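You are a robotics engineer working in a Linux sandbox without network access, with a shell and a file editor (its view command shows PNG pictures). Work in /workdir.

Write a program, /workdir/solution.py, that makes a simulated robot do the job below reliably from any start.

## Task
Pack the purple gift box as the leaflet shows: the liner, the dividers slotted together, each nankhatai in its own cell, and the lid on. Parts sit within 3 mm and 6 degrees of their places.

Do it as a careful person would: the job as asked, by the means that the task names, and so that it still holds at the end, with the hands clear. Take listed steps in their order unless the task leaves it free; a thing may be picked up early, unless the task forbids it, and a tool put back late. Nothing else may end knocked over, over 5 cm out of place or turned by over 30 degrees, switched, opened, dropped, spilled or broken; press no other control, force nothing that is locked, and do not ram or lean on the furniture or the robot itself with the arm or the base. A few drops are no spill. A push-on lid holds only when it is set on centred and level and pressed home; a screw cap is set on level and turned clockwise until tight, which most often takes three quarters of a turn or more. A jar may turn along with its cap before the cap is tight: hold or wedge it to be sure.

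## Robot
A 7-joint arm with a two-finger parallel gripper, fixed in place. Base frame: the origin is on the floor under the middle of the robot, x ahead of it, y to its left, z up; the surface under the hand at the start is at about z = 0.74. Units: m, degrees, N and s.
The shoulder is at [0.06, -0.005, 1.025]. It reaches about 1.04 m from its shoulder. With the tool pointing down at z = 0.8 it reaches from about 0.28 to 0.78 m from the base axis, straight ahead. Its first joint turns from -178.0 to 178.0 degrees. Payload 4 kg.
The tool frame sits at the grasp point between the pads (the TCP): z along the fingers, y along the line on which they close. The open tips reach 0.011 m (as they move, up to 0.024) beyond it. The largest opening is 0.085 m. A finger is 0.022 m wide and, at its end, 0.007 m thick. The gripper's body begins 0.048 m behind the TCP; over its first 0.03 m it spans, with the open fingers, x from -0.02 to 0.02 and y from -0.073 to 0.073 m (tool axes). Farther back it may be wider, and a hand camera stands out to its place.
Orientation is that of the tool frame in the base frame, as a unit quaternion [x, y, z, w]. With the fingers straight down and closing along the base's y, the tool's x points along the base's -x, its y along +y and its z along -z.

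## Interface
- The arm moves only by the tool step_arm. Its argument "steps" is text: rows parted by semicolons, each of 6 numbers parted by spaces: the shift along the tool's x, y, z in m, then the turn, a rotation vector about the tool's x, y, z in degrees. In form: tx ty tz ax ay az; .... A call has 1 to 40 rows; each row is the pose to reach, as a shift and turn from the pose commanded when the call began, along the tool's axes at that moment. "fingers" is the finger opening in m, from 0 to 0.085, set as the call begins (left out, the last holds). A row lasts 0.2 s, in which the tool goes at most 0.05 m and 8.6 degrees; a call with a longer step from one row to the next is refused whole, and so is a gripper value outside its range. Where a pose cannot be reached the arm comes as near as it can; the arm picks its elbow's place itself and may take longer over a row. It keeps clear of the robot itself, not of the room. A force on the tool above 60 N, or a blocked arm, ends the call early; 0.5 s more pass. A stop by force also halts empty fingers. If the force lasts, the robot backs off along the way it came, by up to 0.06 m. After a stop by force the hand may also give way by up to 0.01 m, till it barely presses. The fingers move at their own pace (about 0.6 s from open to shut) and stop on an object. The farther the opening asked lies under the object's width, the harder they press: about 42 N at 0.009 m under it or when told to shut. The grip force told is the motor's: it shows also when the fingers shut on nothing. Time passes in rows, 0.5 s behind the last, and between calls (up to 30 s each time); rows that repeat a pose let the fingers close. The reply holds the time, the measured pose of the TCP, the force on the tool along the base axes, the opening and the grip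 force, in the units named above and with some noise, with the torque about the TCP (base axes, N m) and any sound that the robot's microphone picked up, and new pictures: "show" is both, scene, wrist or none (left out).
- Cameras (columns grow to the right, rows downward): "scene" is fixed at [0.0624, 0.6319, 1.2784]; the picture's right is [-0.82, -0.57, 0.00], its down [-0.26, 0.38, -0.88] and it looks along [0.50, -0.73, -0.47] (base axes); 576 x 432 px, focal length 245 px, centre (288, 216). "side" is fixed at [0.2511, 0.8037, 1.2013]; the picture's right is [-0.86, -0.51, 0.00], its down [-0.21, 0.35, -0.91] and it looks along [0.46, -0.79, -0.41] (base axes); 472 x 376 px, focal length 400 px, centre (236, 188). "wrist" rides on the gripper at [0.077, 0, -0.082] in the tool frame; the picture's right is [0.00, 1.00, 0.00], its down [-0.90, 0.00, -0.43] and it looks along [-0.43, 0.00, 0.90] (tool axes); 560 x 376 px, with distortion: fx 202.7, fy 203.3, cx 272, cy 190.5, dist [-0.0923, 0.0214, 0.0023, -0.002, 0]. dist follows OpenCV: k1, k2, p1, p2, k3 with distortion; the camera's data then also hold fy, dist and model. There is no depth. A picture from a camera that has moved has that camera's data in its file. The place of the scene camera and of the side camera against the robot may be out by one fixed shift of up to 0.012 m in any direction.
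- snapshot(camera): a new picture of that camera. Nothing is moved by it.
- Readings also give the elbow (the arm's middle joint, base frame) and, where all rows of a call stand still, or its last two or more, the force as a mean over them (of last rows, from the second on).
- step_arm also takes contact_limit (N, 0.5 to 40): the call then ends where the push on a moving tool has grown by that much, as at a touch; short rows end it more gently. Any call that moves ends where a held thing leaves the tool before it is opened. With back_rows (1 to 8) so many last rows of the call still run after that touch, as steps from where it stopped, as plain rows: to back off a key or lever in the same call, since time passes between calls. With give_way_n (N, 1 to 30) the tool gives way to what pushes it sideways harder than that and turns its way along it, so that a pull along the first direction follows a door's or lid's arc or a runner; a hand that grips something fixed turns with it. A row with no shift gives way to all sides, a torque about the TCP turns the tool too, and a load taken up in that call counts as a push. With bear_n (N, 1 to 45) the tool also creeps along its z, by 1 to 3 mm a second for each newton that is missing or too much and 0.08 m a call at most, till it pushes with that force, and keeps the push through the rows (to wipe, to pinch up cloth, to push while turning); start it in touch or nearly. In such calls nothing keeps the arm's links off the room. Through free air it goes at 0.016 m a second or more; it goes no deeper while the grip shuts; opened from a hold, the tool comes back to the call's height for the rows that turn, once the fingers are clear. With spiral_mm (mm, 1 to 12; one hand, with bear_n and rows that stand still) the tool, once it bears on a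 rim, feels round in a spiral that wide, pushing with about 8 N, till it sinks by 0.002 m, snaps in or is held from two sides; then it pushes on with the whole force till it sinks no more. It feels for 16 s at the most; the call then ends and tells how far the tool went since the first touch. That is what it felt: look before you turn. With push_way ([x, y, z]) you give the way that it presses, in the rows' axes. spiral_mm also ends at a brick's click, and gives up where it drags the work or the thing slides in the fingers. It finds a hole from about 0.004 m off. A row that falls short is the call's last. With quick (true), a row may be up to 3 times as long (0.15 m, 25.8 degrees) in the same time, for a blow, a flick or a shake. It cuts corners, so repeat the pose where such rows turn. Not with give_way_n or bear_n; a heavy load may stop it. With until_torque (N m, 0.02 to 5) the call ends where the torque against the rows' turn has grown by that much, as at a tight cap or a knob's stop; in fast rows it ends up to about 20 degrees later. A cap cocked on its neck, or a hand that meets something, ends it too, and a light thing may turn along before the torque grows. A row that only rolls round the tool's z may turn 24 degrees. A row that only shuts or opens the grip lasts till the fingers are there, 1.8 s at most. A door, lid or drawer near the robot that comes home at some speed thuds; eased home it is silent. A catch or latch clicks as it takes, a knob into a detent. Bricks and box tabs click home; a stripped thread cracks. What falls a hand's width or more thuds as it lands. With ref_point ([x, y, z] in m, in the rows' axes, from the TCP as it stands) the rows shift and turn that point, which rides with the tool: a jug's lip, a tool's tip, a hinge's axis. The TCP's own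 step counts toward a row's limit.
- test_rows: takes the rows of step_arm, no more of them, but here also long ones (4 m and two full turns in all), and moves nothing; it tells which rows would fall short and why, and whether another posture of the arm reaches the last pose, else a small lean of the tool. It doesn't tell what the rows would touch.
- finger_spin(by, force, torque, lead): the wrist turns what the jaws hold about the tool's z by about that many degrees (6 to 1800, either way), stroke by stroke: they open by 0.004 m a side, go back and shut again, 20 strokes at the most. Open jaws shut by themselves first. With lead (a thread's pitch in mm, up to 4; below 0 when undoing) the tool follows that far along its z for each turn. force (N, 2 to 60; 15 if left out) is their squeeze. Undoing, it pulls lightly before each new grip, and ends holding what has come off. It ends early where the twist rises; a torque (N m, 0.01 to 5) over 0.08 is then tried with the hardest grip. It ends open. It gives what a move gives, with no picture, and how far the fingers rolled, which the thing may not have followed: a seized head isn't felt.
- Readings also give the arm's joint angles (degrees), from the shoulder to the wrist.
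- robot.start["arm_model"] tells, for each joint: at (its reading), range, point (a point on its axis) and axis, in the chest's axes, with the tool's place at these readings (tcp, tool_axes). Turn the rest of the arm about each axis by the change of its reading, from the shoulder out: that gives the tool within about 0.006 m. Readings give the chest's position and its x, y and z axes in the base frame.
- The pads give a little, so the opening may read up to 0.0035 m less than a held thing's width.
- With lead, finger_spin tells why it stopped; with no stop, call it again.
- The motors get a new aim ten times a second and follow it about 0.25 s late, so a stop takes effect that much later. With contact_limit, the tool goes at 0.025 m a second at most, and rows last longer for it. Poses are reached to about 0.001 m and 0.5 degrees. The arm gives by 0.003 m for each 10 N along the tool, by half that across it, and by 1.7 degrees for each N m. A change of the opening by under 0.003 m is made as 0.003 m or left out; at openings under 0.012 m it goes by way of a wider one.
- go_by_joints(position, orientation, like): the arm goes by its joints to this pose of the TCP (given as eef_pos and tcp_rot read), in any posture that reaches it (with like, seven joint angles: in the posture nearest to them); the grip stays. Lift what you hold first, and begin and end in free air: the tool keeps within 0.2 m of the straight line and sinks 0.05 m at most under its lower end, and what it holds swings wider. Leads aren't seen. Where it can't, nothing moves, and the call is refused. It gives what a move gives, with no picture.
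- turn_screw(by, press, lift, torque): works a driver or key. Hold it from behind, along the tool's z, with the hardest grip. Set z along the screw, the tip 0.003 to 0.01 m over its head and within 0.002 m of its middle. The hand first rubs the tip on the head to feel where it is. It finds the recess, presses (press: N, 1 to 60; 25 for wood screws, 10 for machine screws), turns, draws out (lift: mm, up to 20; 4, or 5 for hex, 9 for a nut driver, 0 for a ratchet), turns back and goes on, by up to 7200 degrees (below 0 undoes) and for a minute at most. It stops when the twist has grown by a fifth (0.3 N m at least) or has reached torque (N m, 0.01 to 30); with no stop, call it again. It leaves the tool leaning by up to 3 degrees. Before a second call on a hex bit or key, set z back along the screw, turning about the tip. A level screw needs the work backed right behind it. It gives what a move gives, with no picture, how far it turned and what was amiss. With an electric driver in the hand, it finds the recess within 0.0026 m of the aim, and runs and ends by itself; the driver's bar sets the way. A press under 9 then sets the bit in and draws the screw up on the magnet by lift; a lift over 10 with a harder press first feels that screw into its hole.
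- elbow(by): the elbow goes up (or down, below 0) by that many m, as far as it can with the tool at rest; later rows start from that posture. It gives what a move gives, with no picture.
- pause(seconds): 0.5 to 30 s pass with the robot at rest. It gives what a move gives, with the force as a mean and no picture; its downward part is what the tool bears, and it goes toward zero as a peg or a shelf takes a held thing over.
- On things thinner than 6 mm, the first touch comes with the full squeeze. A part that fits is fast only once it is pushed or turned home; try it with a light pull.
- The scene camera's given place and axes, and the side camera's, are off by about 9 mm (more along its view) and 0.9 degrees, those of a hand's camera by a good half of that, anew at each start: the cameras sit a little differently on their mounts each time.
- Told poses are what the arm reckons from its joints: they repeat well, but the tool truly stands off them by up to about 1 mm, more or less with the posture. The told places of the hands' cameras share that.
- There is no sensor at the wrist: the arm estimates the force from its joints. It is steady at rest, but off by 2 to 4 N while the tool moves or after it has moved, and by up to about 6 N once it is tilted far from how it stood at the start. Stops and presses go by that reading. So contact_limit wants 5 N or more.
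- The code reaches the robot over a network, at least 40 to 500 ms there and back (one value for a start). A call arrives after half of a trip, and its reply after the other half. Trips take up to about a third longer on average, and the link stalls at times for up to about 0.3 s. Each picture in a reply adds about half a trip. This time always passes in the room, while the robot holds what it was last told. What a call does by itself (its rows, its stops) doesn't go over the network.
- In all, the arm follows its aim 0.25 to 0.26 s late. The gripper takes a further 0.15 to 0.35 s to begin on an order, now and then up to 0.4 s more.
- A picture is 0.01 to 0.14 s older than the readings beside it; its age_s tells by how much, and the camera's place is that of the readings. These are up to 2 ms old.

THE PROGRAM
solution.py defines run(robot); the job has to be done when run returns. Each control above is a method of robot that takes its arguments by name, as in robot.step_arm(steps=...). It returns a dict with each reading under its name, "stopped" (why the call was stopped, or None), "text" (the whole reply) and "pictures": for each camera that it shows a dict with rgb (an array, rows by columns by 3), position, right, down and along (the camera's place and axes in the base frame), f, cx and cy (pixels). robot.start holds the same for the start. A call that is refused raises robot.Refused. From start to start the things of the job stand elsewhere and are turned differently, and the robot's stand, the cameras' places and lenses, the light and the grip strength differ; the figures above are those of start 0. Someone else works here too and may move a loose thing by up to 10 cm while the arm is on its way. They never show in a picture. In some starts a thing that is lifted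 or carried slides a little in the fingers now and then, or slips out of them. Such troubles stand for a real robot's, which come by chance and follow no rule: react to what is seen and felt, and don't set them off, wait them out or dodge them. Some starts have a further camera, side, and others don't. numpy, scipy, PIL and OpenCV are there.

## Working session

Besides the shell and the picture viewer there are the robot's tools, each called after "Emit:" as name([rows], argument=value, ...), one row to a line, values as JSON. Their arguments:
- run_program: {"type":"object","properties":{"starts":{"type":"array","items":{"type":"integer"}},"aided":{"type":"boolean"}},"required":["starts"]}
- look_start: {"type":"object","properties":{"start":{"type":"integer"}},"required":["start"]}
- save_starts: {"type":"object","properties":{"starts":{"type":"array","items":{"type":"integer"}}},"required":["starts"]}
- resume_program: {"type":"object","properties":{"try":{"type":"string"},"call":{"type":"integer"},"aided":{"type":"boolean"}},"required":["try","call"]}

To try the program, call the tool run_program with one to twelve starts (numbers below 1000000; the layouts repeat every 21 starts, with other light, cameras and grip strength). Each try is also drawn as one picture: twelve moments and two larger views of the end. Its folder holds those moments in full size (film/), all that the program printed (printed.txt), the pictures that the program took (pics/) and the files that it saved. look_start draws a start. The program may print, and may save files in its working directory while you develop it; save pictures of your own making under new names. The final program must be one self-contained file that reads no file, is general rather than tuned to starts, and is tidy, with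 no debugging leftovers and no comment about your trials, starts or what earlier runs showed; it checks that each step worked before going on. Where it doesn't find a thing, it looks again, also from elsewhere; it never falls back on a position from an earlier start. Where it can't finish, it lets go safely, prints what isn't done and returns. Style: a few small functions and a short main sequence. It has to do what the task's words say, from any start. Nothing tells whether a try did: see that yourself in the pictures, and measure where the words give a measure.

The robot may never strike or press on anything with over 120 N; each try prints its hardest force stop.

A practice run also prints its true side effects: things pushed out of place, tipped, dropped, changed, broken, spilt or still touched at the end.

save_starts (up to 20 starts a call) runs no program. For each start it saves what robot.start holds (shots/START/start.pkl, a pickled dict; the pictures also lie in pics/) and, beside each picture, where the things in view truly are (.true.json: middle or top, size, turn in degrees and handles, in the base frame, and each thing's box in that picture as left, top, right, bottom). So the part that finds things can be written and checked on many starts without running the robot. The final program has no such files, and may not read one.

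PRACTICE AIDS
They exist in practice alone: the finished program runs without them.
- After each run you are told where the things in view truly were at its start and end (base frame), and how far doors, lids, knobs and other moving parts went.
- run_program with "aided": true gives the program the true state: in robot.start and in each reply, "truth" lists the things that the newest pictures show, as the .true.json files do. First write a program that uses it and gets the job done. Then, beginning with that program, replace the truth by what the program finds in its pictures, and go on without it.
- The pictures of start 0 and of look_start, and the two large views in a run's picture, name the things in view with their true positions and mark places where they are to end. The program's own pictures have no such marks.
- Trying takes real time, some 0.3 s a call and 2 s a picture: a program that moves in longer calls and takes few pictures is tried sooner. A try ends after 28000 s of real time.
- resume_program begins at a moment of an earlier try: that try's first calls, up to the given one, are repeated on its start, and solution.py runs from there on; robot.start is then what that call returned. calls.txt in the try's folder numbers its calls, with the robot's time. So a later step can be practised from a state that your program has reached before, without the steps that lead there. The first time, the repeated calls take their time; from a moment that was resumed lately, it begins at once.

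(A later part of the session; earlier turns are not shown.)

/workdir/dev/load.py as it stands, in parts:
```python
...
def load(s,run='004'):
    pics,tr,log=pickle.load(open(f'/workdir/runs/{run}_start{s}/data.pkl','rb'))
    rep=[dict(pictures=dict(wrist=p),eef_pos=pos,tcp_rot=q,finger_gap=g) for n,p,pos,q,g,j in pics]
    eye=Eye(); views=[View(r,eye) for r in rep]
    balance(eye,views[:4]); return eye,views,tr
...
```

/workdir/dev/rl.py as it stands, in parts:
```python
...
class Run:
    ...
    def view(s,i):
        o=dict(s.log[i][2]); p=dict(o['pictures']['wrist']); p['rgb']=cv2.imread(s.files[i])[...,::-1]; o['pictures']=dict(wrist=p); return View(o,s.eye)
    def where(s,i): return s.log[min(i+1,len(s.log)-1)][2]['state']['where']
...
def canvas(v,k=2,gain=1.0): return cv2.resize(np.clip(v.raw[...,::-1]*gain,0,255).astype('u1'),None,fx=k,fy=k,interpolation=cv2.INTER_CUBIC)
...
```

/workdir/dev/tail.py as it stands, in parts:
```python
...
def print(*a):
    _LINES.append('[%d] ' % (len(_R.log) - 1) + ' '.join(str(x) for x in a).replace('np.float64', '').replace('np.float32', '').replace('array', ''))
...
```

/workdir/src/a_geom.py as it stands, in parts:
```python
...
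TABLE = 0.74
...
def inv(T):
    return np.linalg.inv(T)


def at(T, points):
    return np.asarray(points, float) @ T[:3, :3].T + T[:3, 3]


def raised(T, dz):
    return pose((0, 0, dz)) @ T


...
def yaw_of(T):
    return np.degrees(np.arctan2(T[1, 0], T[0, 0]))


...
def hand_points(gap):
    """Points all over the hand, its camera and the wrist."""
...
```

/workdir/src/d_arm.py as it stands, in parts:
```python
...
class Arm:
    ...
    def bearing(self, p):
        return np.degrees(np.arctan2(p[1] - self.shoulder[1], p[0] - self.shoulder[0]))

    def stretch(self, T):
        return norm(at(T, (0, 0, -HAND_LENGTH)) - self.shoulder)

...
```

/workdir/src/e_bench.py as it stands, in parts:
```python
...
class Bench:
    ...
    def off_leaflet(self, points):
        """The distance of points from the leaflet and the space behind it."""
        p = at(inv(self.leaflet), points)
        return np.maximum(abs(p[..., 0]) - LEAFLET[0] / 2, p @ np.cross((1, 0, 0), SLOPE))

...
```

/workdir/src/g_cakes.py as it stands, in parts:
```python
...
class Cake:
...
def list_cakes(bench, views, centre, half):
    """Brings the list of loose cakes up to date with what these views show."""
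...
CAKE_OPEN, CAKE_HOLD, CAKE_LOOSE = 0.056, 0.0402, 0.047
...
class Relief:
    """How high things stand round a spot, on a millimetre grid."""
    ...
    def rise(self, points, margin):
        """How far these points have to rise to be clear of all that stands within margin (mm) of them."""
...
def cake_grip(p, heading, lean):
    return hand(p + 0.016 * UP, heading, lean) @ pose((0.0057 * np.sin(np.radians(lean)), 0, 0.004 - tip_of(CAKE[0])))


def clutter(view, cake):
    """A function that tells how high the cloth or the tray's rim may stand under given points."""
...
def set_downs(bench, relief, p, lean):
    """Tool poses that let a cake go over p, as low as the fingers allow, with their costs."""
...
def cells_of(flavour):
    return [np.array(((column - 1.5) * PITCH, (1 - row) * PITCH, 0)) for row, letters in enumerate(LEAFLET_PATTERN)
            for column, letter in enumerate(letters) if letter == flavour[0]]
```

```bash
cd /workdir && sed -n 1,75p runs/011_start45/notes.txt | cut -c1-200; tail -22 runs/011_start45/notes.txt | cut -c1-200
```

```text
[10] cal 0.9085173501577287 [-3.18  -0.355 -1.115] [ 0.745 -0.102  0.74 ] 91.2048056700192
[10] leaflet 0.8188405797101449 [ 0.882 -0.088  0.74 ] -85.57608360490929 150.46094
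[10] == liner
[11]    track liner 0.98 [ 0.368  0.36  -0.   ] 0.06
[11]    grip 22.9 [((0.568), ([-48.,  -0.,  -0.,   0.])), ((0.618), ([-80.,   0.,   0.,   0.]))]
[12]    take liner 0.95 [-0.262 -0.092  0.   ] [ 0.58  -0.353  0.74 ] 93.79749784402287
[15]    gap 0.0029 19.2
[17]    held 0.85 [-0.489  0.46  -2.964] [-2.495 -0.333  0.847]
[17]    track box 0.94 [-0.141 -0.052  0.   ] 0.04
[20]    settle 1 [[0.21, 0.07], [0.22, -0.39], [-0.39, 0.05], [-0.38, -0.4]]
[21]   down 0.005 True [0.0, 2.3, -0.4] [[0.21, -0.06, -0.07], [-0.24, 0.54, -0.63]]
[21]    held 0.93 [ 0.961 -0.227  3.159] [ 2.263  0.421 -0.698]
[24]    track rim 1.00 [0.797 0.139 0.   ] -0.18
[24]    placed []
[24] == long divider
[25]    divider 0.95378184 (([ 0.577, -0.113,  0.746]), (88.0))
[25]    grip 54.2 [((0.524), ([-90.,  -0., -15.,   0.])), ((0.713), ([-88.,   0., -15.,   0.]))]
[26]    take long divider 1.00 [ 0.38  -0.019 -0.   ] [ 0.577 -0.112  0.746] 88.10847197758797
[29]    gap 0.002 18.7
[31]    held 1.00 [-0.149  0.392  0.   ] [-0.     0.     0.065]
[31]    track rim 0.71 [-0.817  0.146 -0.   ] 0.00
[34]    settle 1 [[0.29, -0.02], [0.29, -0.02], [-0.0, -0.02], [-0.0, -0.03]]
[35]   down 0.0005 True [1.5, 0.4, 0.7] [[-0.25, 0.52, -0.42], [-0.25, 0.49, -0.38]]
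[35]    held 1.00 [-0.035  0.101  0.   ] [-0.     0.    -0.003]
[38]    track rim 1.00 [-0.223 -0.357 -0.   ] -0.03
[38]    placed [('0.93', [1.2, -0.1], '0.05')]
[38] == long divider
[39]    divider 0.91357946 (([ 0.602, -0.112,  0.746]), (88.0))
[39]    grip 24.9 [((0.557), ([-81.,   0.,   0.,   0.])), ((0.67), ([-81.,   0.,  -0.,   0.]))]
[40]    take long divider 1.00 [-1.565 -0.551  0.   ] [ 0.603 -0.113  0.746] 88.12869162407293
[43]    gap 0.002 17.9
[45]    held 0.86 [-0.147 -0.087  0.   ] [ 0.     0.    -0.113]
[45]    track rim 1.00 [0.135 0.263 0.   ] 0.00
[49]    settle 2 [[-0.06, -0.18], [-0.06, -0.18], [0.3, -0.17], [0.3, -0.17]]
[50]   down 0.0005 True [-1.1, 1.1, 1.4] [[-0.47, 0.75, 0.4], [-0.46, 0.39, 0.4]]
[50]    held 0.90 [-0.008  0.018  0.   ] [-0.     0.    -0.036]
[53]    track rim 1.00 [-0.112 -0.219  0.   ] -0.03
[53]    placed [('0.93', [-0.6, 1.0], '-0.01')]
[53] == short divider
[54]    divider 0.9775014 (([ 0.524, -0.111,  0.746]), (88.0))
[54]    grip 21.2 [((0.481), ([-79.,   0.,   0.,   0.])), ((0.695), ([ 9., -0., -0.,  0.]))]
[55]    take short divider 0.92 [ 0.282 -0.193  0.   ] [ 0.524 -0.111  0.746] 88.0133456210054
[58]    gap 0.002 17.8
[60]    held 0.93 [ 0.031 -0.075 -0.   ] [0.    0.    0.005]
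[60]    track rim 0.73 [0.037 0.676 0.   ] -0.00
[70]    settle 8 [[0.41, -0.39], [0.41, -0.39], [0.41, -0.06], [0.4, -0.06]]
[71]   down 0.0005 True [0.2, 2.2, 1.6] [[-0.05, 0.29, 0.05], [-0.04, -0.04, -0.25]]
[71]    held 0.90 [0.314 0.028 0.   ] [-0.     0.    -0.095]
[74]    track rim 1.00 [-0.036 -0.397  0.   ] 0.02
[74]    placed [('1.00', [-0.3, -0.7], '-0.14')]
[74] == short divider
[75]    divider 0.97293 (([ 0.55 , -0.112,  0.746]), (88.0))
[75]    grip 22.0 [((0.506), ([-80.,   0.,   0.,   0.])), ((0.705), ([13., -0., -0.,  0.]))]
[76]    take short divider 1.00 [0.56  0.056 0.   ] [ 0.55  -0.111  0.746] 88.05794628783534
[79]    gap 0.002 18.1
[81]    held 0.97 [-0.029 -0.023 -0.   ] [ 0.    -0.     0.286]
[81]    track rim 0.71 [ 0.062 -0.661  0.   ] -0.00
[83]    settle 0 [[0.28, -0.13], [0.28, -0.13], [0.28, -0.06], [0.28, -0.06]]
[84]   down 0.0005 True [-0.7, 1.4, 1.9] [[-0.18, 0.03, -0.16], [-0.18, -0.04, 0.56]]
[84]    held 0.86 [0.328 0.031 0.   ] [-0.     0.    -0.075]
[87]    track rim 1.00 [0.275 0.62  0.   ] 0.02
[87]    placed [('1.00', [0.0, 0.7], '-0.08')]
[87] == short divider
[88]    divider 0.9665192 (([ 0.498, -0.11 ,  0.746]), (88.0))
[88]    grip 20.6 [((0.455), ([-79.,   0.,   0.,   0.])), ((0.689), ([ 5., -0., -0.,  0.]))]
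[89]    take short divider 1.00 [0.207 0.466 0.   ] [ 0.498 -0.11   0.746] 88.25203248157223
[92]    gap 0.002 18.2
[94]    held 0.97 [0.182 0.023 0.   ] [-0.     0.    -0.073]
[94]    track rim 0.83 [-0.371 -0.097  0.   ] 0.00
[96]    settle 0 [[0.16, -0.21], [0.15, -0.21], [0.15, 0.22], [0.14, 0.22]]
[97]   down 0.0005 True [0.0, 2.2, 0.2] [[0.01, 0.31, -0.46], [0.01, -0.12, 0.06]]
[97]    held 0.90 [0.198 0.034 0.   ] [-0.     0.    -0.083]
[100]    track rim 1.00 [ 0.136 -0.203  0.   ] 0.01
[100]    placed [('1.00', [-0.5, -0.7], '-0.22')]
[100] [('p', [0.492, 0.073, 0.74]), ('r', [0.72, 0.1, 0.744]), ('r', [0.786, 0.16, 0.744]), ('p', [0.576, 0.34, 0.74]), ('p', [0.669, 0.223, 0.744]), ('r', [0.651, 0.163, 0.744]), ('r', [0.669, 0.376,
[232] == cocoa [ 0.026 -0.052  0.   ]
[233]    cake [0.778 0.236 0.744] [0.779 0.237 0.744] ((0.8707533), (0.11307245)) 0.839333 [0.779 0.237 0.772]
[233]    plan [ 15.759  12.     18.607 345.991  10.644]
[234]    again 0.86182517 [-0.25 -0.25  0.  ] [779.233 237.173 744.642]
[237]    gap 0.0411 0.7
[239]    in hand 0.8869657 [-0.179  0.303 -0.038] 0.0411 1.1
[239]    track rim 0.95 [ 0.122 -0.446  0.   ] 0.01
[243]    track rim 1.00 [0.166 0.33  0.   ] -0.01
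[243]    landed 0.83374816 [ 0.214  0.122 38.443] [ 0.004  0.25  28.   ]
[244]    track rim 0.92 [ 0.227 -0.029 -0.   ] -0.01
[244] == lid
[245]    track lid 1.00 [2.289 3.954 0.   ] -0.00
[245]    grip 38.4 [((0.703), ([  8.,   0., -18.,   0.])), ((0.599), ([-13.,   0., -18.,   0.]))]
[246]    take lid 0.87 [-1.308  0.224  0.   ] [ 0.77  -0.373  0.74 ] 89.96709010848815
[249]    gap 0.0317 23.9
[251]    held 1.00 [0.595 0.738 0.778] [ 0.446 -0.264 -0.035]
[251]    track rim 1.00 [-0.243  0.564  0.   ] -0.06
[253]    settle 0 [[-0.03, 0.08], [-0.02, -0.18], [-0.37, 0.06], [-0.36, -0.19]]
[254]    STOP stopped in row 6: the force on the tool changed by as much as was asked; the commanded pose now lies on the row's line, as far along as the tool got | 
[254]   down 0.0 False [1.0, -0.2, 2.2] [[0.66, -2.94, 11.81], [-0.65, -1.27, 8.33]]
[254]    held 1.00 [-0.43   3.12   1.188] [ 5.495  0.864 -0.836]
[257] lid 1.0 [-0.519  0.406 11.116] [ 6.465  0.537 -0.315]
```

```bash
cd /workdir && cat > dev/t12.py <<'EOF'
exec(open('/workdir/dev/rl.py').read())
class R: pass
def mkbench(r,i):
    st=r.log[i+1][2]['state']; rob=R(); rob.start=dict(r.log[0][2]); arm=Arm(rob); arm.eye=r.eye; b=Bench(arm); b.where=dict(st['where']); b.leaflet=st['leaflet']
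    for k,v in st.get('more',{}).items(): setattr(b,k,[Cake(*c) for c in v])
    return b
r=Run('011_start42'); b=mkbench(r,128); arm=b.arm
print([(c.flavour,c.p) for c in b.cakes]); print(b.leaflet[:3,3],yaw_of(b.leaflet))
v=r.view(128)
if not b.cakes:
    list_cakes(b,[v],(0.9,0.35),0.2); print([(c.flavour,c.p) for c in b.cakes])
cake=max((c for c in b.cakes if c.flavour=='pistachio'),key=lambda c:c.p[0])
print(cake.p, at(inv(b.leaflet),cake.p))
here=Relief(b,cake.p,cake)
for lean in range(40,85,4):
    row=[]
    for turn in range(-48,49,8):
        T=cake_grip(cake.p,arm.bearing(cake.p)+turn,lean); w=at(T,hand_points(CAKE_OPEN)); low=w[w[:,2]<TABLE+0.055]
        row.append('%3d/%3d/%3d'%(max(arm.stretch(T),arm.stretch(raised(T,0.04)))*1000,b.off_leaflet(w).min()*1000,here.rise(low,2)*1000))
    print(lean,*row)
cv2.imwrite('v/a.png',canvas(v,1.5))
EOF
OMP_NUM_THREADS=1 python3 dev/t12.py
```

```text
[]
[0.894 0.004 0.74 ] -83.80613755410143
[('pistachio', array([0.973, 0.366, 0.74 ]))]
[0.973 0.366 0.74 ] [-0.352  0.117  0.   ]
40 858/ 84/-10 835/ 77/-10 814/ 72/-10 798/ 68/-10 785/ 65/-10 778/ 55/-10 775/ 46/-10 778/ 39/-10 785/ 33/-10 798/ 22/-10 814/ 13/-10 835/  0/-10 858/-11/-10
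44 850/ 85/ -9 824/ 78/ -9 802/ 73/ -9 783/ 68/ -9 770/ 65/ -9 761/ 54/ -9 758/ 45/ -9 761/ 37/ -9 770/ 30/ -9 783/ 18/ -9 802/  8/ -9 824/ -4/ -9 850/-14/ -9
48 842/ 87/ -9 815/ 80/ -9 790/ 74/ -9 770/ 68/ -9 756/ 65/ -9 746/ 53/ -9 743/ 44/ -9 746/ 36/ -9 756/ 30/ -9 770/ 16/ -9 790/  4/ -9 815/ -6/ -9 842/-16/ -9
52 836/ 89/ -9 806/ 81/ -9 780/ 74/ -9 759/ 69/ -9 743/ 65/ -9 733/ 53/ -9 730/ 43/ -9 733/ 34/ -9 743/ 28/ -9 759/ 14/ -9 780/  0/ -9 806/ -9/ -9 836/-21/ -9
56 831/ 91/ -9 800/ 83/ -9 772/ 75/ -9 749/ 69/ -9 732/ 65/ -9 722/ 52/ -9 718/ 42/ -9 722/ 33/ -9 732/ 26/ -9 749/ 12/ -9 772/ -2/ -9 800/-12/ -9 831/-26/ -9
60 828/ 93/ -9 795/ 84/ -9 765/ 76/ -9 741/ 70/ -9 723/ 65/ -9 712/ 52/ -9 708/ 41/ -9 712/ 32/ -9 723/ 24/ -9 741/  9/ -9 765/ -4/ -9 795/-16/ -9 828/-29/ -9
64 825/ 94/-10 791/ 85/-10 760/ 77/-10 735/ 70/-10 716/ 65/-10 705/ 52/-10 701/ 40/-10 705/ 31/-10 716/ 20/-10 735/  5/-10 760/ -6/-10 791/-20/-10 825/-33/-10
68 825/ 96/ -4 789/ 86/ -4 757/ 78/ -4 731/ 71/ -4 711/ 65/ -4 699/ 51/ -4 695/ 40/ -4 699/ 30/ -4 711/ 18/ -4 731/  3/ -4 757/ -8/ -4 789/-25/ -4 825/-38/ -4
72 825/ 97/  2 788/ 87/  2 756/ 79/  2 729/ 71/  2 709/ 65/  2 696/ 51/  2 692/ 39/  2 696/ 29/  2 709/ 17/  2 729/  2/  2 756/-10/  2 788/-29/  2 825/-44/  2
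76 827/ 99/ 10 789/ 89/ 10 756/ 79/ 10 729/ 71/ 10 708/ 65/ 10 695/ 51/ 10 691/ 39/ 10 695/ 29/ 10 708/ 17/ 10 729/  1/ 10 756/-16/ 10 789/-29/ 10 827/-48/ 10
80 830/100/ 18 792/ 90/ 18 758/ 80/ 18 731/ 72/ 18 710/ 65/ 18 697/ 51/ 18 692/ 39/ 18 697/ 29/ 18 710/ 12/ 18 731/ -4/ 18 758/-19/ 18 792/-34/ 18 830/-50/ 18
84 834/101/ 25 796/ 90/ 25 763/ 81/ 25 734/ 72/ 25 713/ 65/ 25 700/ 51/ 25 696/ 39/ 25 700/ 29/ 25 713/ 10/ 25 734/ -5/ 25 763/-20/ 25 796/-40/ 25 834/-57/ 25
```

View /workdir/v/a.png

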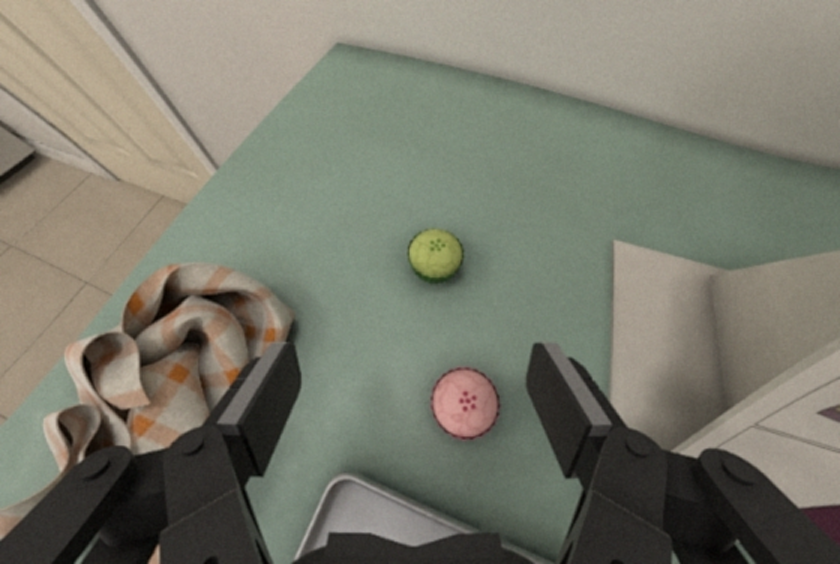

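```bash
cd /workdir && cat >> dev/t12.py <<'EOF'
print()
b.cakes=[cake,Cake('rose',np.array((0.889,0.313,0.74)))]
cake.p=np.array((0.98,0.367,0.74))
here=Relief(b,cake.p,cake); under=clutter(v,cake)
for lean in range(52,73,2):
    row=[]
    for turn in range(-24,25,4):
        T=cake_grip(cake.p,arm.bearing(cake.p)+turn,lean); w=at(T,hand_points(CAKE_OPEN)); low=w[w[:,2]<TABLE+0.055]
        row.append('%3d/%3d'%(max(arm.stretch(T),arm.stretch(raised(T,0.04)))*1000,here.rise(low,2)*1000))
    print(lean,*row)
for cell in cells_of('pistachio'):
    place=at(b.where['rim'],cell); there=Relief(b,place,cake)
    print([np.round(min(set_downs(b,there,place,lean),default=(0,0,0)),3)[1:].tolist() for lean in (56,60,64,68)])
EOF
OMP_NUM_THREADS=1 python3 dev/t12.py | tail -16; python3 - <<'EOF'
import json,glob,numpy as np,pickle
for s in range(20):
    th={}
    for f in glob.glob(f'/workdir/shots/{s}/pics/*.true.json'):
        for t in json.load(open(f))['things']: th[(t['name'],tuple(t['centre']))]=t
    sh=np.array((0.06,-0.005))
    ck=sorted([(np.hypot(*(np.array(t['centre'][:2])-sh)),t['name'][:4],t['centre'][:2]) for t in th.values() if 'nankh' in t['name']])[::-1]
    print(s,len(ck),[(round(r,2),n,c) for r,n,c in ck if r>0.8])
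EOF
```

```text
52 766/ -9 757/ -9 750/ -9 744/ -9 740/ -7 737/ -7 737/ -7 737/ -7 740/ -7 744/ -7 750/ -7 757/ -7 766/ -7
54 761/ -9 752/ -9 744/ -9 738/ -9 734/ -3 731/ -3 731/ -3 731/ -3 734/ -3 738/ -3 744/ -3 752/ -3 761/ -3
56 756/ -9 747/ -9 739/ -9 733/ -8 728/ -2 726/  0 725/  0 726/  0 728/  0 733/  0 739/  0 747/  0 756/  0
58 752/ -9 742/ -9 734/ -9 728/ -5 723/  0 721/  3 720/  3 721/  3 723/  3 728/  3 734/  3 742/  3 752/  3
60 748/ -9 738/ -9 730/ -7 724/  1 719/  4 716/  7 715/  7 716/  7 719/  7 724/  7 730/  7 738/  7 748/  7
62 745/ -9 735/ -6 726/ -3 720/  5 715/  8 712/ 11 711/ 11 712/ 11 715/ 11 720/ 11 726/ 11 735/ 11 745/ 11
64 742/ -8 732/ -3 723/  0 716/  6 711/ 12 708/ 15 707/ 15 708/ 15 711/ 15 716/ 15 723/ 15 732/ 15 742/ 15
66 740/ -6 729/  0 720/  3 713/ 10 708/ 16 705/ 19 704/ 19 705/ 19 708/ 19 713/ 19 720/ 19 729/ 19 740/ 19
68 738/ -3 727/  4 718/  7 711/ 14 706/ 20 703/ 23 702/ 23 703/ 23 706/ 23 711/ 23 718/ 23 727/ 23 738/ 23
70 736/  0 725/  8 716/ 11 709/ 21 704/ 27 701/ 27 700/ 27 701/ 27 704/ 27 709/ 27 716/ 27 725/ 27 736/ 27
72 735/  2 724/ 11 715/ 14 708/ 24 703/ 30 699/ 30 698/ 30 699/ 30 703/ 30 708/ 30 715/ 30 724/ 30 735/ 30
[[349.63, 0.016], [409.63, 0.013], [319.63, 0.013], [319.63, 0.013]]
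[[364.63, 0.016], [409.63, 0.013], [319.63, 0.013], [409.63, 0.013]]
[[319.63, 0.011], [319.63, 0.011], [319.63, 0.011], [349.63, 0.016]]
[[409.63, 0.011], [409.63, 0.011], [409.63, 0.011], [364.63, 0.016]]
0 9 [(np.float64(0.99), 'pist', [0.98, 0.367]), (np.float64(0.89), 'rose', [0.889, 0.313])]
1 9 []
2 9 []
3 9 [(np.float64(0.95), 'pist', [0.976, 0.25])]
4 9 [(np.float64(0.87), 'rose', [0.877, 0.29])]
5 9 [(np.float64(0.88), 'rose', [0.917, 0.191])]
6 9 [(np.float64(0.91), 'pist', [0.926, 0.267])]
7 9 [(np.float64(0.9), 'pist', [0.892, 0.351])]
8 9 [(np.float64(0.89), 'rose', [0.908, 0.255])]
9 9 []
10 9 []
11 9 [(np.float64(0.94), 'pist', [0.981, 0.194])]
12 9 []
13 9 []
14 9 []
15 9 []
16 9 []
17 9 []
18 9 []
19 9 []
```

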